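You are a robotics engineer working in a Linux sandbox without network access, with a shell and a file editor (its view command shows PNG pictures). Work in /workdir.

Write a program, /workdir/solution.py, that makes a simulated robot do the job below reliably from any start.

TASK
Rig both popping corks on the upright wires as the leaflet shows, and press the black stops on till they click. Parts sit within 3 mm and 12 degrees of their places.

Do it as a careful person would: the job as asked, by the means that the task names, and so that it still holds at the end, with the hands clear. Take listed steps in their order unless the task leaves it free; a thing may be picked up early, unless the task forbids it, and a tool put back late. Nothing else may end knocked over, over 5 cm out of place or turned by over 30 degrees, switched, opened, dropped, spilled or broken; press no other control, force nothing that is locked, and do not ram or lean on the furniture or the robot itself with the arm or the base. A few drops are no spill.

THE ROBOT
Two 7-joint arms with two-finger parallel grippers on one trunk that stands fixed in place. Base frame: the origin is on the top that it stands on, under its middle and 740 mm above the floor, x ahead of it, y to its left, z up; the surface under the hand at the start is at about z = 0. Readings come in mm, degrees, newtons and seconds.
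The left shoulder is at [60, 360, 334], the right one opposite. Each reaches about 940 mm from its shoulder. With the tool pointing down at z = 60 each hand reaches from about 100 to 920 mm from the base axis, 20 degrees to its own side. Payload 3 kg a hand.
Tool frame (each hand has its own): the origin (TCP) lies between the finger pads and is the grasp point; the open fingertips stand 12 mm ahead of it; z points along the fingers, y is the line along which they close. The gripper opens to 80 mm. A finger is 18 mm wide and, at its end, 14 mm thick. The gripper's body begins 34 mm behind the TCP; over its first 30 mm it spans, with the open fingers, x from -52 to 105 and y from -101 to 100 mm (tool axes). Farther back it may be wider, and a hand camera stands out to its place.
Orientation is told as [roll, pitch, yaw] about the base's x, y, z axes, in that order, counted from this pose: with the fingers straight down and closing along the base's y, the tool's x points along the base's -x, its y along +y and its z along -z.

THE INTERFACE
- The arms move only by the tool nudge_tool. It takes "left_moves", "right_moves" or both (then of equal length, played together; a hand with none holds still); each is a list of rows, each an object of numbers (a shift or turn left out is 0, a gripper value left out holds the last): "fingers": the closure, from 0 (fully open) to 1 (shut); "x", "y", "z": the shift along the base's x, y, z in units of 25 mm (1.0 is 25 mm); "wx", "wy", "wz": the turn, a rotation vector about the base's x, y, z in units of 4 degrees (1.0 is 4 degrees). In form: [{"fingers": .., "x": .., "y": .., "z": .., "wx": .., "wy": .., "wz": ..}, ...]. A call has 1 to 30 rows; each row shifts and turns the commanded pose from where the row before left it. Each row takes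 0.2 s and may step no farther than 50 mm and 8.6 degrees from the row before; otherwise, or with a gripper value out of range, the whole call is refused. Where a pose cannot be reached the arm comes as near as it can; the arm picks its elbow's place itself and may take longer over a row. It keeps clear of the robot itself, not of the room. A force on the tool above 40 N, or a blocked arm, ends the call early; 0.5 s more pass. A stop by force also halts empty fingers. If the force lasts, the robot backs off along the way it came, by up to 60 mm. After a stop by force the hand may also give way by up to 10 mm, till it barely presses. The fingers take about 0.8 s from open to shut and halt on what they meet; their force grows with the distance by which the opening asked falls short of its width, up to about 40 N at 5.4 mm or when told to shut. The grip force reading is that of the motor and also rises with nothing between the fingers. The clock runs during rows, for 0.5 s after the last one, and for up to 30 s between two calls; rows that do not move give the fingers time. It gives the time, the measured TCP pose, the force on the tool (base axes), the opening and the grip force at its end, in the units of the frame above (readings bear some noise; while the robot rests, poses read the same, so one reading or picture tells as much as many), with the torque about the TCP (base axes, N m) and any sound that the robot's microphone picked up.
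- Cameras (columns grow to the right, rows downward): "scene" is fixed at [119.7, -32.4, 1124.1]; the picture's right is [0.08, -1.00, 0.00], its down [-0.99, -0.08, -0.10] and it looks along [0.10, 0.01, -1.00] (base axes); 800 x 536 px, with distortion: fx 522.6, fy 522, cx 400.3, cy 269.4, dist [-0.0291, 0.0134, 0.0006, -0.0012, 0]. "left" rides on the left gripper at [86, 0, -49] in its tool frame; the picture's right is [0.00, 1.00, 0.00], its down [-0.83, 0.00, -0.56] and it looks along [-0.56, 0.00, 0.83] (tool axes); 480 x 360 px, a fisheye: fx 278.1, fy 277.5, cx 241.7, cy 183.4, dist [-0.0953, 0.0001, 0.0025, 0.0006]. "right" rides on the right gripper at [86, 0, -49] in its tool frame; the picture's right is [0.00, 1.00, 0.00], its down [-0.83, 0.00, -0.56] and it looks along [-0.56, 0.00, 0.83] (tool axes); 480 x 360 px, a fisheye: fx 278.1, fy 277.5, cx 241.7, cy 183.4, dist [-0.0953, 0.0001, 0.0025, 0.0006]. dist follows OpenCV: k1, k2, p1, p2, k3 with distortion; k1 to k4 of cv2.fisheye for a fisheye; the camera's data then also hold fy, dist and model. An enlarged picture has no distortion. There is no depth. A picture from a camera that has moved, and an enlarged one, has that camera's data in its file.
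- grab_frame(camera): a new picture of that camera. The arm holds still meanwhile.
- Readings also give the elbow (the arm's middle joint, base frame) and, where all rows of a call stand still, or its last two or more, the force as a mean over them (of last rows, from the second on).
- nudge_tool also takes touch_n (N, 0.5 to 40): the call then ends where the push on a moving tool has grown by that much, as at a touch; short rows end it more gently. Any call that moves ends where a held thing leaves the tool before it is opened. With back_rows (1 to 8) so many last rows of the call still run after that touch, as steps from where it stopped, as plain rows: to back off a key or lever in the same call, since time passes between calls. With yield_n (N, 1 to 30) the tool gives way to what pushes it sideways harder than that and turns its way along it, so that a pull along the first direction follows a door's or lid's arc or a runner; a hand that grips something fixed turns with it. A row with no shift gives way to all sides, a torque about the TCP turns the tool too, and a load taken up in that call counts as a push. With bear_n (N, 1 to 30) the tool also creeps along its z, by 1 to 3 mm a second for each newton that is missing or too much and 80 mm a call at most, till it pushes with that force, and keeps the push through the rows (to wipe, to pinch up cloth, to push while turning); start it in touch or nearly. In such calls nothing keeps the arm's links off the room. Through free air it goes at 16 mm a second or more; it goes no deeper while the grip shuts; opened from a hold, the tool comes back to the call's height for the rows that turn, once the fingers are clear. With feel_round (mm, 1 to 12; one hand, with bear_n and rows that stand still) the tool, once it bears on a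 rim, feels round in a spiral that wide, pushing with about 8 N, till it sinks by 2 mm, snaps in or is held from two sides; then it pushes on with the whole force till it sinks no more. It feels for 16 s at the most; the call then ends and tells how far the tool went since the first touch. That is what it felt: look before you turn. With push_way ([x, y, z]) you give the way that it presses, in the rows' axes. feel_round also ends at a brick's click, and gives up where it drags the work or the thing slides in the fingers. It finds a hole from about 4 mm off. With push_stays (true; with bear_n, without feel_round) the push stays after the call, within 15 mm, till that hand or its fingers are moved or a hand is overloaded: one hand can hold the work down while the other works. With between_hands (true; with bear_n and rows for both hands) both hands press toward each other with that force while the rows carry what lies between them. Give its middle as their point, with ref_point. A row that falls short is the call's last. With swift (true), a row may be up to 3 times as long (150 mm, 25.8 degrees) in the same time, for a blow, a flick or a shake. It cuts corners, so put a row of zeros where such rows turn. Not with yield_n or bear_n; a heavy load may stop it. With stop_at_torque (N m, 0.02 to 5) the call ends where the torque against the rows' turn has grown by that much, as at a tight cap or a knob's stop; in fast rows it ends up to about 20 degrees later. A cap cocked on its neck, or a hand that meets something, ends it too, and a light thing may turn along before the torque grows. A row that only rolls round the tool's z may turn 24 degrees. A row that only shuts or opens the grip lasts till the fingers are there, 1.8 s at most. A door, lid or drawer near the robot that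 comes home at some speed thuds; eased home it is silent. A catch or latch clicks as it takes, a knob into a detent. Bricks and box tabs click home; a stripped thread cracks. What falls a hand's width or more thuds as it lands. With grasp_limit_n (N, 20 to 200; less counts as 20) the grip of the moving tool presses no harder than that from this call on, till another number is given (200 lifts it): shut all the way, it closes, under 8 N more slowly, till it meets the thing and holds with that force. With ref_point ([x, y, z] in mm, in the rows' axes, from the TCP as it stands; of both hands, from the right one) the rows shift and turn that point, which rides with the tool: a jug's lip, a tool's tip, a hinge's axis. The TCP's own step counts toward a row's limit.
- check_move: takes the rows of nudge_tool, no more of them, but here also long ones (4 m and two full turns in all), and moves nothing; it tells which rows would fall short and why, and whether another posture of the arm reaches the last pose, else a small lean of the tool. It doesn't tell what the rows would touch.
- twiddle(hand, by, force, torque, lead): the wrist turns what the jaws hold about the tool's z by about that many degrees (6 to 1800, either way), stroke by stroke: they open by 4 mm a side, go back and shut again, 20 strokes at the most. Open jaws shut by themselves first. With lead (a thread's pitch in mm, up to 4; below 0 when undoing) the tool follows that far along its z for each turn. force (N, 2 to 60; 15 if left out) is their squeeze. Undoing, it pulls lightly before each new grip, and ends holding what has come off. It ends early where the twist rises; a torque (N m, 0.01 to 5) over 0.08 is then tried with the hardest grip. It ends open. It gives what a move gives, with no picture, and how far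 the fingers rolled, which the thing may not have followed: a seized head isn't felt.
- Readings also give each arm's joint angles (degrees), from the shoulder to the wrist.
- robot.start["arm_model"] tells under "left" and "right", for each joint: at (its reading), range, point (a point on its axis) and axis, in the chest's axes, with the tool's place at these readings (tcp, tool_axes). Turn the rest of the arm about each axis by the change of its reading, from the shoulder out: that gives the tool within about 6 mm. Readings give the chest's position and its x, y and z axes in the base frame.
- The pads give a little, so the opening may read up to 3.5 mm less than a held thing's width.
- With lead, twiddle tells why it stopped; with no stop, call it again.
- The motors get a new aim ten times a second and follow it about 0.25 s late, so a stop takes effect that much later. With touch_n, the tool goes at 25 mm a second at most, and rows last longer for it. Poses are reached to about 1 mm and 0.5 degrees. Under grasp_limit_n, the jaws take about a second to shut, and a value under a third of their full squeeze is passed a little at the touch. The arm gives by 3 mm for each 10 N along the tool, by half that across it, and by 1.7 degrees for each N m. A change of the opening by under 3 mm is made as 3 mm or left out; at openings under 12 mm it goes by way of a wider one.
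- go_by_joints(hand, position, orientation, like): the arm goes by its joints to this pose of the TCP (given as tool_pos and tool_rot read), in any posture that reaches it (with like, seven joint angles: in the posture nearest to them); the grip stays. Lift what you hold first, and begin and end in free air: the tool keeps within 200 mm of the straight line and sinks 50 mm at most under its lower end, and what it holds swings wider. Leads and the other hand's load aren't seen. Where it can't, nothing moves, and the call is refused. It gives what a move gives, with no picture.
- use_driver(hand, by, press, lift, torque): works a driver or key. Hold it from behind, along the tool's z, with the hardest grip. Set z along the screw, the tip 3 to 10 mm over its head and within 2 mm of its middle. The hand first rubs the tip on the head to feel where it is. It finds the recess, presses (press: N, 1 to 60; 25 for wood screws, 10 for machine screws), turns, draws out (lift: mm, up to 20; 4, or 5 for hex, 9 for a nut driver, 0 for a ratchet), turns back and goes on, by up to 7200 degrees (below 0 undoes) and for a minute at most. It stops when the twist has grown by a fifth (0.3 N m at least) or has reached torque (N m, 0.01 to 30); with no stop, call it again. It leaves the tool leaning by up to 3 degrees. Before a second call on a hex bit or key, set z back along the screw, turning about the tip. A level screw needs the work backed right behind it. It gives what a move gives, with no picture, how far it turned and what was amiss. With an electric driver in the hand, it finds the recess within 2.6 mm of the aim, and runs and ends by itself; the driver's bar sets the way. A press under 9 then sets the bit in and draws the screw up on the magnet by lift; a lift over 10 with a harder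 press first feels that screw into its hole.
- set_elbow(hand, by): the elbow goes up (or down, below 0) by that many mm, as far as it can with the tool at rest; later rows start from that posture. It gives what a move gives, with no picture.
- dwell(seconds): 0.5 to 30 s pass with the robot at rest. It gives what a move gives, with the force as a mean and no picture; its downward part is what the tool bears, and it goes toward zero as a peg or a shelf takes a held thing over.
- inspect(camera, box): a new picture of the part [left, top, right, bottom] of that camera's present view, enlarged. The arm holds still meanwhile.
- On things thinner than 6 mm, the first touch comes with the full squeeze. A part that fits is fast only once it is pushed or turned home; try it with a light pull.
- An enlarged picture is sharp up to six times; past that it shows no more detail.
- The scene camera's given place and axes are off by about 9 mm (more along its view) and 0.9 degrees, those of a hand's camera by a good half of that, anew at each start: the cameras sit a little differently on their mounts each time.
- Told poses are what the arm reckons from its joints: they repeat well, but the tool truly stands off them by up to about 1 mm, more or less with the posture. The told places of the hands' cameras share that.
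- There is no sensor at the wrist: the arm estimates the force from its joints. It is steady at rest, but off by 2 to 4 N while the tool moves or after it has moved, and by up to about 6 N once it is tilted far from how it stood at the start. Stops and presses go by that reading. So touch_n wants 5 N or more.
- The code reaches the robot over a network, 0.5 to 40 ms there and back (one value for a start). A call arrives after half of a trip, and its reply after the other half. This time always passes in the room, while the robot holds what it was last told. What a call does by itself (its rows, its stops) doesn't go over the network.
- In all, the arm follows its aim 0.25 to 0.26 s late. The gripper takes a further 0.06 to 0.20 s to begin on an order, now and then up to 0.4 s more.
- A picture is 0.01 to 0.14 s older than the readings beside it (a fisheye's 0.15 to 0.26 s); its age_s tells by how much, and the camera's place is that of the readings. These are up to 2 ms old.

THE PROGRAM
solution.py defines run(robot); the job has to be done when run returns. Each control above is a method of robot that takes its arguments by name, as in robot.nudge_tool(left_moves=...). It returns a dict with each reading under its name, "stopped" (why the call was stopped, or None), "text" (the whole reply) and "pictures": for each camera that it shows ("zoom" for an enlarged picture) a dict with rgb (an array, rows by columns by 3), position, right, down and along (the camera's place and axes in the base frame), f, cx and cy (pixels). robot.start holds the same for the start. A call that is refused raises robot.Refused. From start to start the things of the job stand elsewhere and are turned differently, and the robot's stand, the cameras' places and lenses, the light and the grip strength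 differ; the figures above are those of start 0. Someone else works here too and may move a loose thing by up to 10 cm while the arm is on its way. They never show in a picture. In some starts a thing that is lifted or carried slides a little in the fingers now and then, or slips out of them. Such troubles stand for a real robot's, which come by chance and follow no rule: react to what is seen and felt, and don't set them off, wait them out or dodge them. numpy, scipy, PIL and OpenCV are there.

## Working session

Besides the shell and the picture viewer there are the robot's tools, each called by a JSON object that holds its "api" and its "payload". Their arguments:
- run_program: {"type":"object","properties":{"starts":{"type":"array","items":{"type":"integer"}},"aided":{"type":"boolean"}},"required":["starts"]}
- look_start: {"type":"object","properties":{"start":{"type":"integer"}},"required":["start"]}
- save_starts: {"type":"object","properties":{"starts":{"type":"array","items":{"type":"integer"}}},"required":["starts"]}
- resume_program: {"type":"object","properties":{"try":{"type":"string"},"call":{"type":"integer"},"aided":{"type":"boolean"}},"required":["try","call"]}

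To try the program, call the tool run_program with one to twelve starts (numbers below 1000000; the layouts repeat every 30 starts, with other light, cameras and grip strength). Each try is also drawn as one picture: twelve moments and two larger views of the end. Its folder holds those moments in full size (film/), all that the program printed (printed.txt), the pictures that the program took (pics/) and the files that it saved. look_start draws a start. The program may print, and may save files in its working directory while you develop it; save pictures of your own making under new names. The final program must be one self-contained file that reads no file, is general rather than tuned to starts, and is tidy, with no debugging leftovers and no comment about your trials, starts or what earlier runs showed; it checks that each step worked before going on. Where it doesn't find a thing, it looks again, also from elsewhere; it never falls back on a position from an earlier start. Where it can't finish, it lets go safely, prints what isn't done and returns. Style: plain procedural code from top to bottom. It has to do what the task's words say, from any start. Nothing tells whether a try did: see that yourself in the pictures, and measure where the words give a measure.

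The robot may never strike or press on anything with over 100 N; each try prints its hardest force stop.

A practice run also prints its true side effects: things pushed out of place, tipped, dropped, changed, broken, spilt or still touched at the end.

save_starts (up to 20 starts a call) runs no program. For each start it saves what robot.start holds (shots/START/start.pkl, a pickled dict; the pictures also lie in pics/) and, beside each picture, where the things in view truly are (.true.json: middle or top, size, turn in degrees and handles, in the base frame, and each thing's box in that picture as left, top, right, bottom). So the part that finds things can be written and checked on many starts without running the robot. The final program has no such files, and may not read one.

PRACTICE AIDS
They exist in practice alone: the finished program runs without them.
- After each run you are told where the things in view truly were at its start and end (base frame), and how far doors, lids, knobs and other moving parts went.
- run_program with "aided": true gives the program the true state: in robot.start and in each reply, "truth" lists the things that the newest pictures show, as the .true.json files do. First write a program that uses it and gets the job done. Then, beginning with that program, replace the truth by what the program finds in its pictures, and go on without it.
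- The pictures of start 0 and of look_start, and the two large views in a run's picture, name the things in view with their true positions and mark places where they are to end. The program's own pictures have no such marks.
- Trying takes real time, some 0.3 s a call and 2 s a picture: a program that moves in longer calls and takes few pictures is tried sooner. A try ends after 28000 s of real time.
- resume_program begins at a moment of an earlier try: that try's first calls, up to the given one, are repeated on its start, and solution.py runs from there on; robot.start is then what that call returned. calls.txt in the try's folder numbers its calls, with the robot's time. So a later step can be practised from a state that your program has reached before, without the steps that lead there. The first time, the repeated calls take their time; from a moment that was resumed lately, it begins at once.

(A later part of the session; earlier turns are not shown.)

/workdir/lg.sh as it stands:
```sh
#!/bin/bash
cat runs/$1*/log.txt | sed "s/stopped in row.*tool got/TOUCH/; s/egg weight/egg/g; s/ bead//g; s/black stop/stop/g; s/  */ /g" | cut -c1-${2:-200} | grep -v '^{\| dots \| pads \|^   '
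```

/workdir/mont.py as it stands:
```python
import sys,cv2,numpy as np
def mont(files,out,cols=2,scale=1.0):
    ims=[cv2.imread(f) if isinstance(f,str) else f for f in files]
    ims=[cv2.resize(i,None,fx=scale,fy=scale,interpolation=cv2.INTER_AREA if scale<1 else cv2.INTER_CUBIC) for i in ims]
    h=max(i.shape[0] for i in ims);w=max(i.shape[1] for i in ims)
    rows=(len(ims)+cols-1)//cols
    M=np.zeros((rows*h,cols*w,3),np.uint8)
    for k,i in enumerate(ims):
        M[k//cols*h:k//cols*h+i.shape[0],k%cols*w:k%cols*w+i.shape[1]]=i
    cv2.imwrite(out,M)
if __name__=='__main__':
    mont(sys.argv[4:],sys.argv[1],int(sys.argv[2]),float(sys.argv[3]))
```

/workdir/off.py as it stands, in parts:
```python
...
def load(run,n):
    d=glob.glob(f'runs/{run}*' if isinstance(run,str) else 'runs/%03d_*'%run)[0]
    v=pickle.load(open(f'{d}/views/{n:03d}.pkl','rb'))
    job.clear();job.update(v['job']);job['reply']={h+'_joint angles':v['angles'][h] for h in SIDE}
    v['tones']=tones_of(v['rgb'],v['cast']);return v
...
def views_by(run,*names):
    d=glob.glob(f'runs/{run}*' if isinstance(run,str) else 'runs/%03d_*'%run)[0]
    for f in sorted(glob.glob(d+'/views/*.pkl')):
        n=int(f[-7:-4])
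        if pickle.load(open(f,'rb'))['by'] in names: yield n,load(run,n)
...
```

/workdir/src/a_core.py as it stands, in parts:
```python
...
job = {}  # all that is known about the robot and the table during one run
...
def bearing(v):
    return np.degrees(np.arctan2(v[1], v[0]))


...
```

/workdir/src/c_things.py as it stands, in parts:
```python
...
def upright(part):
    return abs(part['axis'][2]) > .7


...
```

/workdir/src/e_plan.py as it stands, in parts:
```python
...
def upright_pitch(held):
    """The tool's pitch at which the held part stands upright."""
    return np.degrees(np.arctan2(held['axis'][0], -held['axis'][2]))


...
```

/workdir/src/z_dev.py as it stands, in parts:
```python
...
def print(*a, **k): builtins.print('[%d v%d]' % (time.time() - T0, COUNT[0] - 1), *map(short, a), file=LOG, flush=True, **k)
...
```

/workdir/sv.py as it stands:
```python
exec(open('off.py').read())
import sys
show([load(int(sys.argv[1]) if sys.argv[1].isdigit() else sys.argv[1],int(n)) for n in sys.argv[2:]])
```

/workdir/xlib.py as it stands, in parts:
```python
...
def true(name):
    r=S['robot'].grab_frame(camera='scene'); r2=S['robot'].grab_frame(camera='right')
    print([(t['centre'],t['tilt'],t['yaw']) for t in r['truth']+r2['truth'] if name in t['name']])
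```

View /workdir/v/x.png

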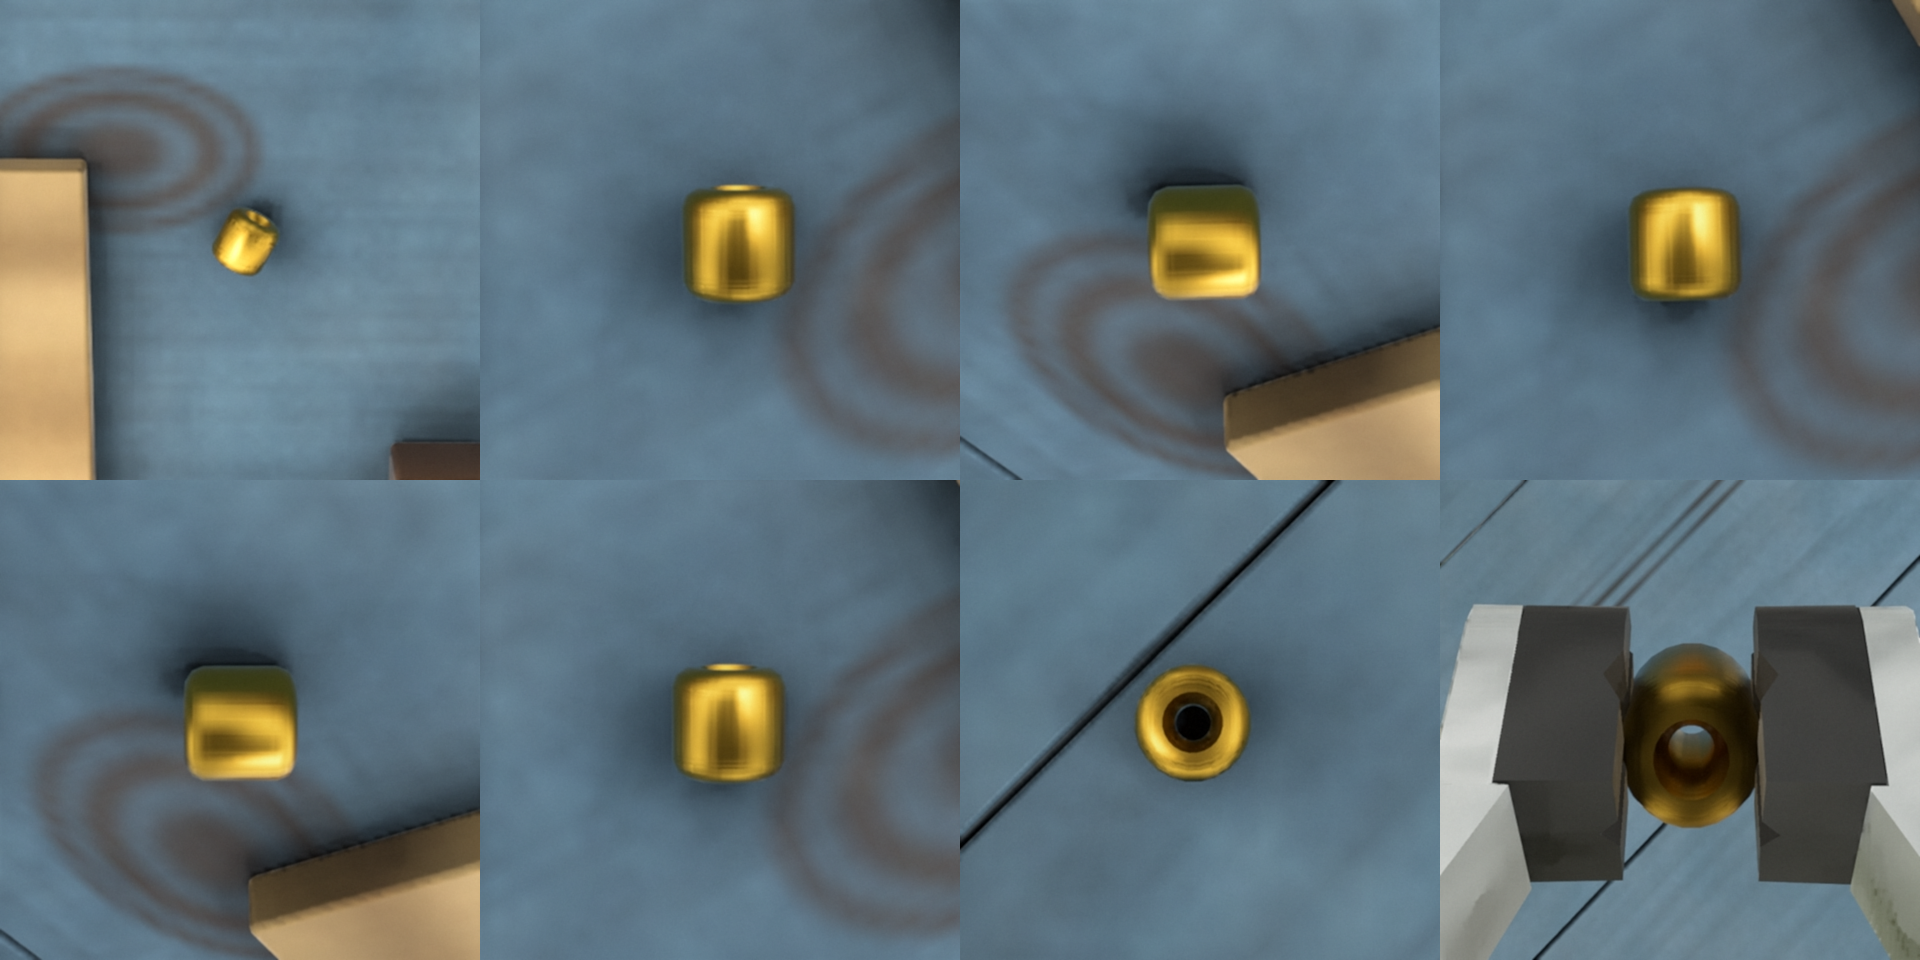

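```bash
cd /workdir && for r in 013_start0 016_start2 016_start3 016_start4; do echo == $r; ./lg.sh $r 150 | grep -E ' grasp | held |left the tool|lower| grip ' | sed -E 's/^\[[0-9]+ //' | grep -v 'cork' | awk '{print}' | cut -c1-140; done | head -150
```

```text
== 013_start0
v32] grasp {left [252.69 245.22 16.21 -15. 40. ] 0 14.60 26.06 {egg [-3.33 0. 3.97] [ 0.64 0. -0.77] 0.70} 6.15}
v33] grip 14.00 (-0.50 -0.80 -0.10)
v34] held {egg [-3.38 -0. 3.59] [ 0.64 -0. -0.77] 0.95} {egg [-0.94 -0.01 1.99] [ 0.64 0. -0.77] 0.92}
v37] held {egg [-0.94 -0.01 1.99] [ 0.64 0. -0.77] 0.92} {egg [-0.49 -0.02 1.65] [ 0.64 0. -0.76] 0.86}
v37] lower [389.72 40.02 168.72] None (-1.90 -0.20 1.00) None
v40] grasp {left [514.45 166.06 13.3 -15. 0. ] 0 14.60 26.06 {egg [0. 0. 2.28] [ 0. -0. -1.] 0.72} -5.85}
v41] grip 14.00 (0.40 1.20 0.30)
v42] held {egg [ 0.36 -0.21 2.64] [ 0. -0. -1.] 0.51} {egg [2.01 0.03 1.67] [-0. -0. -1.] 0.66}
v45] held {egg [2.01 0.03 1.67] [-0. -0. -1.] 0.66} {egg [2.57 0.03 1.24] [ 0. -0. -1.] 0.76}
v45] lower [389.39 -60.12 168.28] None (-3.20 -1.60 2.10) None
v48] grasp {right [ 330.37 -108.51 13.3 30. 0. ] 0 13.00 24.30 {brass [0. 0. 7.06] [ 0. 0. -1.] 1.20} -4.04}
v55] grasp {right [299.64 -56.78 13.3 30. 0. ] 0 13.00 24.30 {brass [0. 0. 7.05] [ 0. 0. -1.] 1.21} -1.97}
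v56] grip 12.10 (-0.50 -0.60 1.00)
v57] held {brass [0.91 0.52 6.78] [-0. -0. -1.] 1.18} {brass [1.5 0.01 6.8 ] [-0.01 -0.01 -1. ] 1.08}
v60] held {brass [1.5 0.01 6.8 ] [-0.01 -0.01 -1. ] 1.08} {brass [ 1.69 -0.02 6.66] [-0.01 -0. -1. ] 1.09}
v60] lower [390.11 40.25 173.73] None (1.20 0.60 -1.10) None
v63] grasp {right [ 362.57 -430.54 13.3 195. 0. ] 0 13.00 24.30 {brass [0. 0. 7.05] [-0. -0. -1.] 1.20} -0.75}
v64] grip 12.10 (1.20 -0.90 2.90)
v65] held {brass [0.13 0.43 6.35] [-0. -0. -1.] 1.17} {brass [-0.43 -0.07 6.75] [-0.03 -0. -1. ] 1.08}
v68] held {brass [-0.43 -0.07 6.75] [-0.03 -0. -1. ] 1.08} {brass [ 0.27 -0.04 6.21] [-0. 0. -1.] 1.11}
v68] lower [390.56 -59.5 189.29] TOUCH (0.70 -2.80 1.90) None
v69] held {brass [ 0.27 -0.04 6.21] [-0. 0. -1.] 1.11} {brass [ 0.44 -0.01 6.22] [-0.04 0. -1. ] 1.02}
v69] lower [390.47 -59.82 189.67] TOUCH (-0.20 1.40 2.40) None
v70] held {brass [ 0.44 -0.01 6.22] [-0.04 0. -1. ] 1.02} {brass [ 0.34 -0.05 6.26] [-0.05 0. -1. ] 1.01}
v70] lower [393. -58.84 192.23] TOUCH (-0.20 -0.70 3.50) None
v71] held {brass [ 0.34 -0.05 6.26] [-0.05 0. -1. ] 1.01} {brass [-0.24 -0.01 6.78] [-0.13 -0. -0.99] 0.87}
v71] lower [390.16 -60.2 179.42] TOUCH (0.60 -1.40 0.60) None
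v75] grip 38.60 (0.70 0.70 4.00)
v79] lower [390.64 40.46 128.52] None (2.50 -1.60 3.10) None
v83] grip 35.90 (0.60 -1.20 0.50)
v87] lower [390.13 -60.24 145.47] None (0.50 0.10 1.30) None
v90] grasp {right [ 164.34 -228.55 16.21 15. 40. ] 0 14.20 25.62 {red [-5.93 0. 7.07] [ 0.64 0. -0.77] 1.20} 6.15}
v91] grip 12.50 (0.50 1.20 2.00)
v92] held {red [-5.9 -0.48 8.03] [ 0.64 0. -0.77] 1.22} {red [-7.23 -0.01 8.17] [ 0.6 -0.01 -0.8 ] 0.99}
v95] held {red [-7.23 -0.01 8.17] [ 0.6 -0.01 -0.8 ] 0.99} {red [-7.62 -0.03 8.34] [ 0.59 -0. -0.81] 1.02}
v95] lower [390.26 40.33 173.07] None (2.10 0.40 4.20) None
v98] grasp {left [204.47 234.57 16.21 -15. 40. ] 0 14.20 25.62 {blue [-5.94 0. 7.08] [ 0.64 0. -0.77] 1.18} 6.15}
v99] grip 12.50 (0.10 -0.90 0.50)
v100] held {blue [-5.46 0.31 8.62] [ 0.64 0. -0.77] 1.19} {blue [-5.57 0.01 8.69] [ 0.65 -0. -0.76] 1.06}
v103] held {blue [-5.57 0.01 8.69] [ 0.65 -0. -0.76] 1.06} {blue [-5.25 0.03 8.52] [ 0.64 0. -0.77] 1.06}
v103] lower [389.47 -60.71 172.9 ] None (0.60 -1.30 1.40) None
v106] grasp {left [245.97 17.31 15.21 19.91 15. ] 0 12.60 23.86 {stop [-5.1 0. 7.47] [-0.95 -0. -0.33] 0.82} 5.00}
v107] grip 12.10 (1.50 -0.70 1.80)
v108] held {stop [-5.01 0.54 7.53] [-0.98 0. -0.2 ] 0.82} {stop [-5.36 0. 8.07] [-0.9 -0.01 -0.44] 0.64}
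v111] held {stop [-5.36 0. 8.07] [-0.9 -0.01 -0.44] 0.64} {stop [-4.03 0.06 6.91] [-0.46 -0. -0.89] 0.64}
v112] held {stop [-4.03 0.06 6.91] [-0.46 -0. -0.89] 0.64} {stop [-3.61 0.08 6.53] [-0.43 -0. -0.9 ] 0.65}
v114] grasp {left [ 277.47 44.6 13.3 -136.4 0. ] 0 12.60 23.86 {stop [-3. 0. 7.12] [-1. 0. -0.06] 0.76} 1.71}
v115] grip 12.10 (-0.60 -0.20 1.40)
v116] held {stop [-2.67 -0.22 4.07] [-1. 0. 0.02] 0.74} {stop [-2.76 0.06 5.19] [-1. -0. -0.03] 0.64}
v117] held {stop [-2.76 0.06 5.19] [-1. -0. -0.03] 0.64} {stop [-2.69 0.1 5.1 ] [-1. -0. -0.03] 0.64}
v119] grasp {left [ 280.47 40.36 13.3 -225.34 0. ] 0 12.60 23.86 {stop [ 3. -0. 7.08] [ 1. 0. -0.03] 0.86} 11.18}
v120] grip 12.10 (0.10 -0.50 0.20)
v121] held {stop [ 3.43 -0.13 4.97] [ 1. 0. -0.07] 0.78} {stop [4.71 0.13 4.78] [ 1. 0.01 -0.06] 0.73}
v124] held {stop [4.71 0.13 4.78] [ 1. 0.01 -0.06] 0.73} {stop [4.69 0.06 5.05] [ 1. 0. -0.04] 0.71}
v124] lower [389.42 39.14 193.98] TOUCH (-1.90 1.20 3.10) None
v125] held {stop [4.69 0.06 5.05] [ 1. 0. -0.04] 0.71} {stop [4.87 0.07 4.82] [ 1. -0. -0.02] 0.73}
v125] lower [390.89 40.75 186.29] TOUCH (-1.60 2.70 3.80) None
v126] lower [391.09 40.61 186.22] TOUCH (-1.80 2.90 4.90) None
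v127] lower [391. 40.55 185.03] TOUCH (-1.40 1.60 3.70) snap
v149] grasp {right [ 520.16 -143.54 16.15 -93.89 30. ] 0 12.60 23.86 {stop [-2.57 -0. 10.45] [0.87 0. 0.5 ] 0.79} 6.68}
v150] grip 12.10 (1.50 -1.20 0.60)
v151] held {stop [-1.94 -0.1 10.58] [0.81 0. 0.58] 0.80} {stop [-2.04 0.02 10.97] [ 0.69 -0.01 0.72] 0.77}
v152] held {stop [-2.04 0.02 10.97] [ 0.69 -0.01 0.72] 0.77} {stop [-1.56 0.03 10.21] [0.89 0.01 0.46] 0.75}
v154] grasp {right [277.25 -81.06 13.3 133.08 0. ] 0 12.60 23.86 {stop [2.97 0. 4.1 ] [ 0.99 -0. -0.14] 0.83} 0.15}
v155] grip 12.10 (1.50 0.80 2.40)
v156] held {stop [ 3.03 -0.14 4.06] [ 0.99 0. -0.12] 0.75} {stop [ 4.37 -0.01 4.93] [ 1. 0.01 -0.08] 0.66}
v159] held {stop [ 4.37 -0.01 4.93] [ 1. 0.01 -0.08] 0.66} {stop [ 4.47 -0.01 5.04] [ 1. 0.01 -0.07] 0.73}
v159] lower [390.66 -60.75 186.5 ] TOUCH (-2.30 0.00 1.60) None
v160] lower [390.94 -60.83 185.02] TOUCH (-1.70 0.50 -3.00) snap
== 016_start2
v32] grasp {left [382.96 180.4 26.21 15. 40. ] 0 15.00 26.50 {egg [-3.35 0. 3.99] [ 0.64 -0. -0.77] 1.07 True} 0.26}
v33] grip 14.30 (-1.10 1.50 1.80)
v34] held [-3.38 -0.69 5.41] 40.00 still ([-3.29 0.03 5.41] 39.52 0.75) slid ([-2.86 0.04 5.17] 39.52 0.75) 
v37] held [-3.29 0.03 5.41] 39.52 still ([-3.26 0.01 5.35] 39.48 0.62) slid ([-2.66 0.04 5.03] 39.65 0.64) 
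v37] lower [ -0.12 0.18 169.19] False (-0.50 1.40 0.50) None
v40] grasp {left [456.58 -80.52 15.64 -15. 20. ] 0 15.00 26.50 {egg [-1.58 0. 4.35] [ 0.34 0. -0.94] 0.81 True} 13.08}
v41] grip 14.30 (-0.30 0.30 0.60)
v42] held [-1.87 -0.04 4.26] 20.00 still ([-1.78 0.01 4.4 ] 19.84 0.74) slid ([-1.84 0. 4.46] 19.63 0.75) 
v45] held [-1.78 0.01 4.4 ] 19.84 still ([-1.75 -0.04 4.39] 19.80 0.74) slid ([-1.59 -0.04 4.29] 19.94 0.75) 
v45] lower [ -0.16 -0.08 168.98] False (-1.10 0.70 0.30) None
v48] grasp {right [305.83 -61.14 16.21 135. 40. ] 0 13.40 24.74 {brass [-6.25 0. 7.44] [ 0.64 -0. -0.77] 1.21 True} 6.21}
v49] grip 12.10 (-1.30 1.40 0.10)
v50] held [-6.47 -0.28 7.53] 40.00 still ([-6.77 -0.01 7.26] 40.23 0.90) slid ([-9.33 0.29 8.31] 42.93 0.99) SLID
v53] held [-9.33 0.29 8.31] 42.93 still ([-9.28 0.23 8.3 ] 42.93 0.78) slid ([-12.18 0.49 9.17] 49.75 1.00) SLID
v53] lower [ 0.07 -0.25 187.38] True (-0.70 2.00 1.20) None
v54] held [-12.18 0.49 9.17] 49.75 still ([-12.13 0.52 9.15] 49.81 1.04) slid ([-12.75 0.56 9.42] 49.32 1.06) 
v54] lower [ -0.55 -0.22 187.63] True (-0.50 1.40 1.90) None
v55] held [-12.13 0.52 9.15] 49.81 still ([-12.07 0.53 9.12] 49.89 1.05) slid ([-12.29 0.54 9.2 ] 49.98 1.06) 
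v55] lower [ 2.44 1.09 173.6 ] False (-0.90 1.50 1.10) None
v58] grasp {right [ 450.16 -173.57 16.21 -30. 40. ] 0 13.40 24.74 {brass [-6.26 0. 7.46] [ 0.64 -0. -0.77] 1.20 True} 0.71}
v59] grip 12.50 (-0.30 -0.20 0.20)
v60] held [-6.82 0. 7.43] 40.00 still ([-7.11 0.09 7.17] 40.20 0.95) slid ([-8.71 0.22 7.55] 46.25 1.07) SLID
v63] held [-8.71 0.22 7.55] 46.25 still ([-8.7 0.2 7.56] 46.20 1.03) slid ([-6.28 0.01 7.08] 36.38 1.00) 
v63] lower [ 1.07 0.36 172.69] False (3.20 3.30 0.70) None
v67] grip 39.60 (-0.50 1.50 1.10)
v68] held [-12.73 -0.63 14.25] 40.00 still ([-12.64 0.15 13.48] 39.01 1.16) slid ([-12.39 0.09 13.35] 39.06 1.18) 
v71] held [-12.64 0.15 13.48] 39.01 still ([-12.5 0.15 13.4 ] 39.03 1.18) slid ([-12.31 0.1 13.38] 39.06 1.16) 
v71] lower [ 0.88 0.07 128.52] False (2.00 0.40 1.10) None
v75] grip 37.20 (-0.60 1.30 1.10)
v76] held [-0.93 -0.54 3.16] 40.00 still ([-1.19 -0.04 3.09] 39.71 1.05) slid ([-1.67 -0.06 3.34] 39.41 1.10) 
v79] held [-1.19 -0.04 3.09] 39.71 still ([-1.31 -0.04 3.12] 39.79 1.03) slid ([-1.57 -0.03 3.28] 39.58 1.04) 
v79] lower [ 0.73 -0.1 144.76] False (-2.00 1.50 0.40) None
== 016_start3
v32] grasp {left [429.25 395.29 26.21 75. 40. ] 0 15.00 26.50 {egg [-3.35 0. 3.99] [ 0.64 -0. -0.77] 0.92 True} 2.06}
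v33] grip 13.30 (0.00 2.20 1.80)
v34] held [-3.81 0.17 3.82] 40.00 still ([-3.48 0.01 4.23] 40.02 0.75) slid ([-2.81 0.02 3.83] 40.22 0.74) 
v37] held [-3.48 0.01 4.23] 40.02 still ([-3.43 0.03 4.19] 39.99 0.64) slid ([-2.68 0.01 3.72] 40.28 0.64) 
v37] lower [ -0.39 0.26 168.99] False (-0.70 1.30 2.70) None
v40] grasp {left [123.59 43.48 16.21 -30. 40. ] 0 15.00 26.50 {egg [-3.35 0. 3.99] [ 0.64 0. -0.77] 0.76 True} 3.77}
v41] grip 13.60 (0.00 -0.40 1.00)
v42] held [-3.1 -0.37 3.94] 40.00 still ([-2.81 -0. 4.39] 40.15 0.69) slid ([-2.96 0.02 4.54] 39.96 0.69) 
v45] held [-2.81 -0. 4.39] 40.15 still ([-2.78 0.01 4.43] 40.03 0.70) slid ([-3. 0.02 4.6 ] 39.75 0.71) 
v45] lower [ -0.08 0.25 169.32] False (-0.10 -0.80 1.60) None
v48] grasp {left [345.39 231.61 26.21 -15. 40. ] 0 13.40 24.74 {brass [-6.24 0. 7.44] [ 0.64 -0. -0.77] 1.15 True} -0.64}
v49] grip 11.90 (0.20 -0.50 1.20)
v49] The brass: the left arm was stopped on its way (stopped in row 4 (left hand): the held thing left the tool; the commanded pose is now t
v51] grasp {right [ 209.06 -179.2 16.21 15. 40. ] 0 13.40 24.74 {brass [-6.26 0. 7.46] [ 0.64 0. -0.77] 1.19 True} -0.64}
v52] grip 12.50 (-1.00 -0.40 1.20)
v53] held [-6.53 -0.56 8.62] 40.00 still ([-6.34 0.01 9.17] 40.73 0.96) slid ([-10.1 -0.09 10.53] 50.76 1.10) SLID
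v56] held [-10.1 -0.09 10.53] 50.76 still ([-10.13 -0.14 10.59] 50.81 1.13) slid ([-11.74 -0.16 11.54] 48.08 1.07) 
v56] lower [ 0.69 0.27 173.54] False (0.40 -0.30 1.70) None
v77] grasp {left [379.05 202.24 13.3 -86.71 0. ] 0 13.40 24.74 {brass [0. 0. 6.62] [1. 0. 0.] 1.03 True} 3.43}
v78] grip 11.90 (-1.20 1.00 1.20)
v79] held [-0.19 0.21 6.29] 90.00 still ([-0.02 -0. 6.58] 90.28 0.94) slid ([-0.51 0.01 6.9 ] 90.84 0.95) 
v82] held [-0.02 -0. 6.58] 90.28 still ([-0.44 -0.04 6. ] 90.32 0.97) slid ([-0.87 -0.02 6.26] 90.79 0.98) 
v82] lower [ -0.5 -0.4 173.29] False (-1.10 -2.20 -2.20) None
v86] grip 38.90 (-1.20 -0.50 0.10)
v87] held [-12.15 0.2 14.24] 40.00 still ([-12.25 -0.08 13.41] 38.72 1.21) slid ([-11.98 -0.04 13.48] 38.21 1.22) 
v90] held [-12.25 -0.08 13.41] 38.72 still ([-12.17 -0.09 13.32] 38.73 1.20) slid ([-11.97 -0.04 13.24] 38.94 1.18) 
v90] lower [ 0.61 0.17 128.8 ] False (0.80 0.30 -0.30) None
v94] grip 37.10 (0.00 0.20 0.60)
v95] held [-1.49 0.41 3.11] 40.00 still ([-1.54 0.01 3.27] 39.99 1.13) slid ([-1.94 -0.01 3.55] 39.65 1.16) 
v98] held [-1.54 0.01 3.27] 39.99 still ([-1.56 0.01 3.3 ] 39.88 1.10) slid ([-1.67 -0.01 3.4 ] 39.72 1.12) 
v98] lower [ 0.06 -0.44 144.26] False (-0.40 0.80 3.00) None
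v101] grasp {right [ 318.41 -260.31 16.15 5.85 30. ] 0 14 25.40 {red [-4.14 0. 7.17] [-0.88 -0. -0.47] 1.10 True} 9.52}
v102] grip 12.20 (-1.80 0.50 0.70)
v103] held [-4.48 0.68 7.34] -59.83 still ([-3.69 -0.09 8.49] -59.69 0.85) slid ([-3.78 -0.13 8.62] -60.08 0.89) 
v106] held [-3.69 -0.09 8.49] -59.69 still ([-3.68 -0.06 8.55] -59.78 0.62) slid ([-3.77 -0.06 8.62] -59.93 0.61) 
v106] lower [ -0.05 -0.08 173.01] False (-1.80 -1.90 1.30) None
v109] grasp {left [239.57 58.99 16.21 -90. 40. ] 0 14 25.40 {blue [-5.92 0. 7.06] [ 0.64 -0. -0.77] 1.17 True} 4.95}
v110] grip 12.20 (-0.80 -2.10 0.00)
v111] held [-5.84 0.08 7.11] 40.00 still ([-5.81 0.06 6.96] 39.84 0.93) slid ([-7.95 0.09 8.35] 34.80 0.93) 
v114] held [-5.81 0.06 6.96] 39.84 still ([-5.77 0.05 6.93] 39.86 0.96) slid ([-9.7 0.09 8.69] 45.18 1.03) 
v114] lower [ -0.02 0.25 173.68] False (-0.40 0.50 3.10) None
v117] grasp {right [462.07 -28.78 16.21 31.73 40. ] 0 12.90 24.19 {stop [-3.98 -0. 9.41] [ 0.77 -0. 0.64] 0.72 True} 13.27}
v118] grip 12.20 (-0.40 0.20 -2.70)
v119] held [-4.07 0.24 9.98] 130.02 still ([-4.05 -0.2 9.96] 130.18 0.66) slid ([-5.67 -0.18 10.57] 140.26 0.73) 
v120] held [-4.05 -0.2 9.96] 130.18 still ([-4.03 -0.21 9.98] 130.27 0.66) slid ([-5.59 -0.17 10.64] 137.72 0.72) 
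v122] grasp {left [ 279.01 158.67 15.21 -180.45 -15. ] 0 12.90 24.19 {stop [ 5.17 -0. 7.69] [ 0.97 0. -0.26] 0.85 True} 2.61}
```

```bash
cd /workdir && cat > t17.py <<'E'
exec(open('off.py').read())
for run in ['016_start1','016_start2','016_start3','016_start4']:
    for n,v in views_by(run,'see_held'):
        h=job['grasp']['held'];T=v['truth'] or []
        T=[t for t in T if 'middle' in t or 'top' in t]
        if n in(34,) and run.endswith('1'): print(v['truth'])
        out=[]
        for t in T:
            p=np.array(t.get('middle',t.get('top')),float);q=(p-v['place'])@v['axes']
            if np.linalg.norm(q)<45: out.append((t.get('name'),q,t.get('turn')))
        print(run[-1],n,h['kind'],h['middle'],out)
E
OMP_NUM_THREADS=1 python t17.py 2>&1 | cut -c1-220 | head -70
```

```text
[{'name': 'egg weight', 'centre': [225.0, -130.0, 11.0], 'size': [15.0, 15.0, 22.0], 'yaw': 177.0, 'tilt': 0, 'foot_top_z': [0.0, 22.0]}, {'name': 'brass bead', 'centre': [483.0, -407.0, 7.0], 'size': [14.0, 14.0, 13.0],
1 34 egg weight [-1.52  0.6   4.25] []
1 37 egg weight [-1.41 -0.08  4.25] []
1 49 egg weight [-2.62  0.52  3.8 ] []
1 52 egg weight [-2.46 -0.06  3.97] []
1 57 brass bead [-6.39  0.12  7.84] []
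1 60 brass bead [-6.68  0.09  7.29] []
1 65 brass bead [-6.91 -0.92  7.43] []
2 34 egg weight [-3.38 -0.69  5.41] []
2 37 egg weight [-3.29  0.03  5.41] []
2 42 egg weight [-1.87 -0.04  4.26] []
2 45 egg weight [-1.78  0.01  4.4 ] []
2 50 brass bead [-6.47 -0.28  7.53] []
2 53 brass bead [-9.33  0.29  8.31] []
2 54 brass bead [-12.18   0.49   9.17] []
2 55 brass bead [-12.13   0.52   9.15] []
2 60 brass bead [-6.82  0.    7.43] []
2 63 brass bead [-8.71  0.22  7.55] []
2 68 orange cork [-12.73  -0.63  14.25] []
2 71 orange cork [-12.64   0.15  13.48] []
2 76 green cork [-0.93 -0.54  3.16] []
2 79 green cork [-1.19 -0.04  3.09] []
3 34 egg weight [-3.81  0.17  3.82] []
3 37 egg weight [-3.48  0.01  4.23] []
3 42 egg weight [-3.1  -0.37  3.94] []
3 45 egg weight [-2.81 -0.    4.39] []
3 53 brass bead [-6.53 -0.56  8.62] []
3 56 brass bead [-10.1   -0.09  10.53] []
3 79 brass bead [-0.19  0.21  6.29] []
3 82 brass bead [-0.02 -0.    6.58] []
3 87 orange cork [-12.15   0.2   14.24] []
3 90 orange cork [-12.25  -0.08  13.41] []
3 95 green cork [-1.49  0.41  3.11] []
3 98 green cork [-1.54  0.01  3.27] []
3 103 red bead [-4.48  0.68  7.34] []
3 106 red bead [-3.69 -0.09  8.49] []
3 111 blue bead [-5.84  0.08  7.11] []
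3 114 blue bead [-5.81  0.06  6.96] []
3 119 black stop [-4.07  0.24  9.98] []
3 120 black stop [-4.05 -0.2   9.96] []
3 124 black stop [ 5.28 -0.07  7.35] []
3 127 black stop [ 5.22 -0.02  7.33] []
3 132 black stop [-2.88 -0.37  7.29] []
3 135 black stop [-2.88 -0.37  7.29] []
3 136 black stop [-5.14 -0.08  8.08] []
3 140 black stop [-2.53  0.44  6.69] []
3 143 black stop [-2.9  -0.12  6.84] []
4 34 egg weight [-3.34 -0.29  3.62] []
4 37 egg weight [-3.14 -0.02  3.84] []
```

```bash
cd /workdir && cat > t17.py <<'E'
exec(open('off.py').read())
for run in ['016_start1','016_start2','016_start3','016_start4']:
    for n,v in views_by(run,'see_held'):
        h=job['grasp']['held'];T=v['truth'] or []
        out=[]
        for t in T:
            p=np.array(t.get('centre',[0,0,0]),float);q=(p-v['place'])@v['axes']
            if np.linalg.norm(q)<45: out.append((q,t.get('tilt')))
        print(run[-1],n,h['kind'][:6],h['middle'],round(upright_pitch(h)),round(job[v['hand']]['pose'][4]),*out)
E
OMP_NUM_THREADS=1 python t17.py 2>&1 | cut -c1-220 | sed 's/array//'| head -70
```

```text
1 34 egg we [-1.52  0.6   4.25] 20 20 (([-0.8, -0.4,  4.6]), 0)
1 37 egg we [-1.41 -0.08  4.25] 20 20 (([-0.56, -0.63,  4.89]), 0)
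1 49 egg we [-2.62  0.52  3.8 ] 20 20 (([-1.38, -0.56,  4.6 ]), 0)
1 52 egg we [-2.46 -0.06  3.97] 20 20 (([-1.14, -0.68,  4.84]), 0)
1 57 brass  [-6.39  0.12  7.84] 40 40 (([-6.73, -0.1 ,  6.8 ]), 0)
1 60 brass  [-6.68  0.09  7.29] 40 40 (([-6.53, -0.14,  7.66]), 0)
1 65 brass  [-6.91 -0.92  7.43] 40 40 (([-6.98, -0.93,  7.39]), 0)
2 34 egg we [-3.38 -0.69  5.41] 40 40 (([-2.88, -0.05,  4.78]), 0)
2 37 egg we [-3.29  0.03  5.41] 40 40 (([-3.18,  0.52,  4.76]), 0)
2 42 egg we [-1.87 -0.04  4.26] 20 20 (([-1.99,  0.38,  4.82]), 0)
2 45 egg we [-1.78  0.01  4.4 ] 20 20 (([-2.61,  0.7 ,  4.07]), 0)
2 50 brass  [-6.47 -0.28  7.53] 40 40 (([-6.49,  0.25,  7.45]), 0)
2 53 brass  [-9.33  0.29  8.31] 43 43 (([-6.68, -0.43,  8.04]), 3)
2 54 brass  [-12.18   0.49   9.17] 50 50 (([-6.68, -0.07,  7.15]), 10)
2 55 brass  [-12.13   0.52   9.15] 50 50 (([-6.56, -0.07,  7.44]), 9)
2 60 brass  [-6.82  0.    7.43] 40 40 (([-6.59, -0.85,  7.58]), 0)
2 63 brass  [-8.71  0.22  7.55] 46 46 (([-7.13, -0.58,  7.43]), 6)
2 68 orange [-12.73  -0.63  14.25] 40 40 (([-13.21,  -0.33,  15.13]), 0)
2 71 orange [-12.64   0.15  13.48] 39 39 (([-13.2 ,  -0.42,  15.37]), 1)
2 76 green  [-0.93 -0.54  3.16] 40 40 (([-1.2 , -0.02,  2.51]), 0)
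2 79 green  [-1.19 -0.04  3.09] 40 40 (([-1.67, -0.05,  2.36]), 0)
3 34 egg we [-3.81  0.17  3.82] 40 40 (([-3.27, -0.62,  4.67]), 0)
3 37 egg we [-3.48  0.01  4.23] 40 40 (([-3.44, -0.72,  4.19]), 0)
3 42 egg we [-3.1  -0.37  3.94] 40 40 (([-3.52, -0.22,  4.96]), 0)
3 45 egg we [-2.81 -0.    4.39] 40 40 (([-3.4 ,  0.01,  4.64]), 0)
3 53 brass  [-6.53 -0.56  8.62] 40 40 (([-5.93,  0.93,  8.95]), 2)
3 56 brass  [-10.1   -0.09  10.53] 51 51 (([-5.86,  0.35,  8.5 ]), 9)
3 79 brass  [-0.19  0.21  6.29] 90 0 (([-1.41, -0.22,  6.68]), 90)
3 82 brass  [-0.02 -0.    6.58] 90 90 (([-1.37,  0.2 ,  6.88]), 180)
3 87 orange [-12.15   0.2   14.24] 40 40 (([-12.66,  -0.09,  14.39]), 0)
3 90 orange [-12.25  -0.08  13.41] 39 39 (([-12.43,  -0.23,  14.4 ]), 2)
3 95 green  [-1.49  0.41  3.11] 40 40 (([-1.17, -0.22,  2.54]), 0)
3 98 green  [-1.54  0.01  3.27] 40 40 (([-1.1 ,  0.43,  3.5 ]), 0)
3 103 red be [-4.48  0.68  7.34] -60 30 (([-3.36,  0.04,  8.06]), 90)
3 106 red be [-3.69 -0.09  8.49] -60 -60 (([-3.92, -0.27,  8.42]), 180)
3 111 blue b [-5.84  0.08  7.11] 40 40 (([-6.21, -0.1 ,  6.61]), 0)
3 114 blue b [-5.81  0.06  6.96] 40 40 (([-5.95, -0.17,  6.11]), 0)
3 119 black  [-4.07  0.24  9.98] 130 40 (([-3.95,  0.54, 10.06]), 90)
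3 120 black  [-4.05 -0.2   9.96] 130 40 (([-3.86,  0.54, 10.03]), 90)
3 124 black  [ 5.28 -0.07  7.35] 75 -15 (([ 4.9 , -0.28,  6.66]), 88)
3 127 black  [ 5.22 -0.02  7.33] 75 75 (([ 5.54, -0.27,  7.72]), 1)
3 132 black  [-2.88 -0.37  7.29] -90 0 (([-3.43,  0.42,  7.86]), 90)
3 135 black  [-2.88 -0.37  7.29] -90 -90 (([-2.9 ,  0.05,  7.84]), 0)
3 136 black  [-5.14 -0.08  8.08] -47 -90 (([-3.21,  0.06,  7.53]), 0)
3 140 black  [-2.53  0.44  6.69] -90 0 (([-3.11, -0.64,  6.68]), 89)
3 143 black  [-2.9  -0.12  6.84] -88 -88 (([-3.32, -0.07,  6.44]), 1)
4 34 egg we [-3.34 -0.29  3.62] 40 40 (([-3.09, -0.84,  4.18]), 0)
4 37 egg we [-3.14 -0.02  3.84] 40 40 (([-2.53, -1.05,  4.04]), 0)
```

```bash
cd /workdir && cat > t18.py <<'E'
exec(open('off.py').read())
for n in range(64,143):
    v=load('016_start1',n)
    b=[(t['centre'],t['tilt']) for t in v['truth'] or [] if 'brass' in t['name']]
    if n in (64,65,66,67,68,87,92,93,94,95,100,110,120,142): print(n,v['by'],v['point'],b)
print(job['stand'],job['leaflet'],job['boards'])
E
OMP_NUM_THREADS=1 python t18.py; grep -n -i "left the tool" runs/016_start1/calls.txt | head; sed -n '1,5p' runs/016_start1/calls.txt | cut -c1-200
```

```text
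64 hover [ 484.83 -405.74    6.49] [([483.0, -407.0, 7.0], 0), ([340.0, -10.0, 79.0], 0)]
65 see_held [ 509.92 -434.92  319.87] [([510.0, -435.0, 320.0], 0), ([340.0, -10.0, 79.0], 0)]
66 sits_on [ 340.34 -109.72   78.5 ] [([249.0, -182.0, 6.0], 90), ([340.0, -10.0, 79.0], 0)]
67 sits_on [ 340.34 -109.72   78.5 ] [([249.0, -182.0, 6.0], 90), ([340.0, -10.0, 79.0], 0)]
68 survey [160. 450.   0.] [([249.0, -182.0, 6.0], 90), ([340.0, -10.0, 79.0], 0)]
87 glance_at [ 249.37 -180.91    6.5 ] [([249.0, -182.0, 6.0], 90), ([340.0, -10.0, 79.0], 0)]
92 hover [ 249.03 -181.58    6.57] [([249.0, -182.0, 6.0], 90), ([340.0, -10.0, 79.0], 0)]
93 survey [160. 450.   0.] []
94 survey [340. 450.   0.] []
95 survey [520. 450.   0.] []
100 survey [340.  90.   0.] []
110 survey [520. -90.   0.] []
120 survey [250. 180.   0.] []
142 survey [70.  0.  0.] []
[340.29 -59.72   0.06] [ 518.02 -123.05    2.  ] [array([330., 176.,   1.]), array([ 332., -294.,    1.])]
1 0.1 s check_move
2 3.4 s nudge_tool
3 4.5 s nudge_tool
4 4.5 s inspect
5 5.6 s nudge_tool
```

View /workdir/runs/016_start1/film.png

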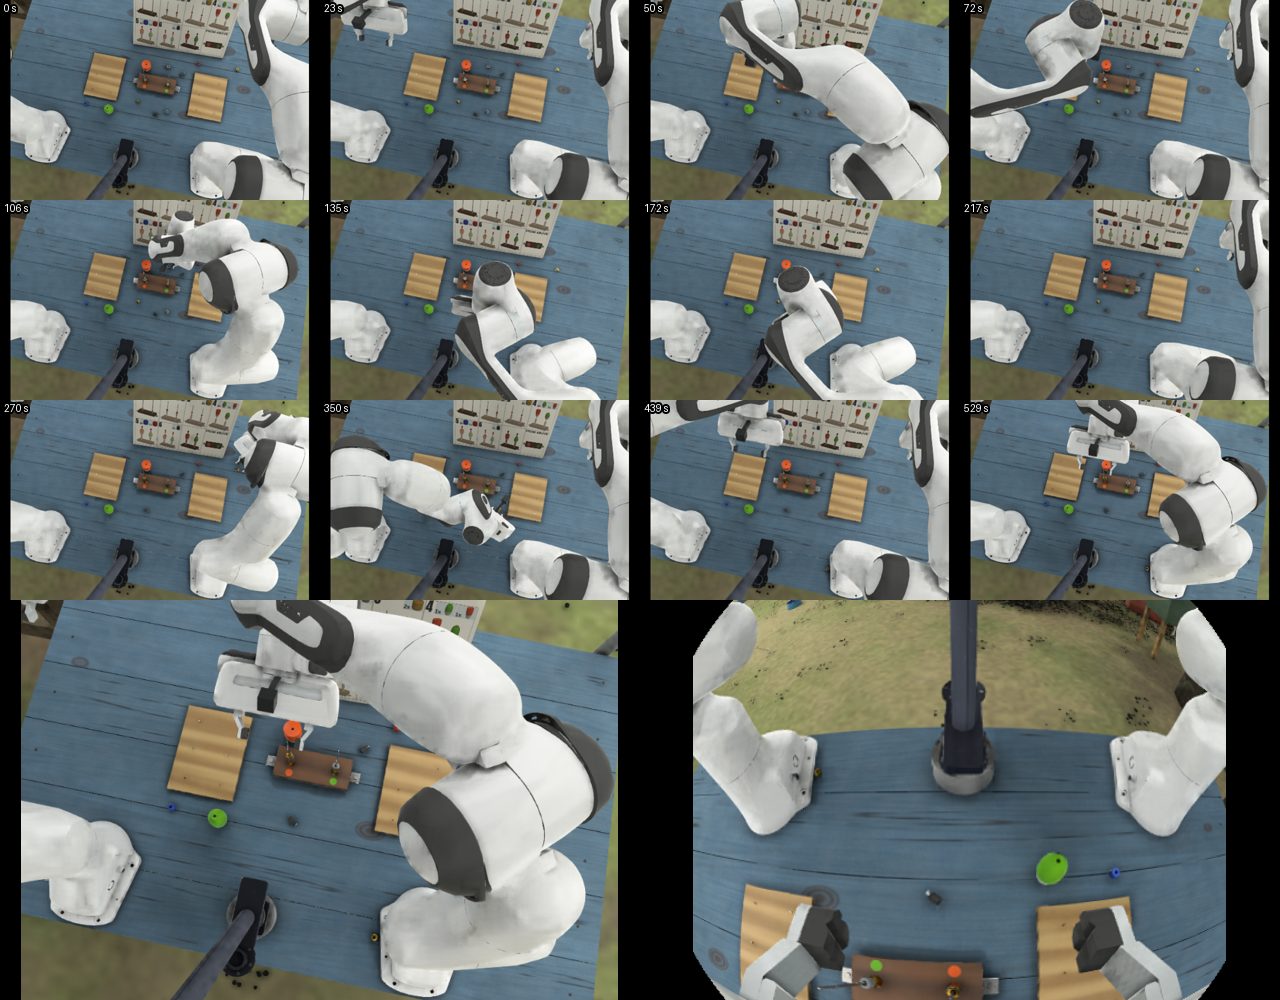

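```bash
cd /workdir && python sv.py 016_start3 119 124 127 132 135 140 143 106 && cat tab.py | head -20; python - <<'E'
exec(open('/workdir/off.py').read())
import json
print(json.load(open('shots/3/pics/000_scene.true.json')) if 0 else '')
T=json.load(open('shots/3/pics/000_scene.true.json'))
T=T if isinstance(T,list) else list(T.values())[0]
for t in T: print({k:v for k,v in t.items() if k!='box'})
v=load('016_start3',31)
v=load('016_start3',32)
for p in job['parts']:
    if not upright(p): print(p['kind'],p['middle'],bearing(p['axis']))
E
```

```text
import json,pickle
for s in range(30):
    d={}
    for c in ['scene','left','right']:
        for t in json.load(open(f'shots/{s}/pics/000_{c}.true.json'))['things']:
            d[(t['name'],tuple(t['centre']))]=t
    st=pickle.load(open(f'shots/{s}/start.pkl','rb'))
    print('==',s,st['left_tool_pos'],st['right_tool_pos'],st['pictures']['scene']['position'], len(d))
    print('  '+'; '.join(f"{k[0]} {[int(x) for x in k[1]]} {[int(x) for x in t['size']]} y{t['yaw']:.0f} t{t['tilt']:.0f}" for k,t in sorted(d.items())))
Traceback (most recent call last):
  File "<stdin>", line 6, in <module>
TypeError: 'float' object is not iterable
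```

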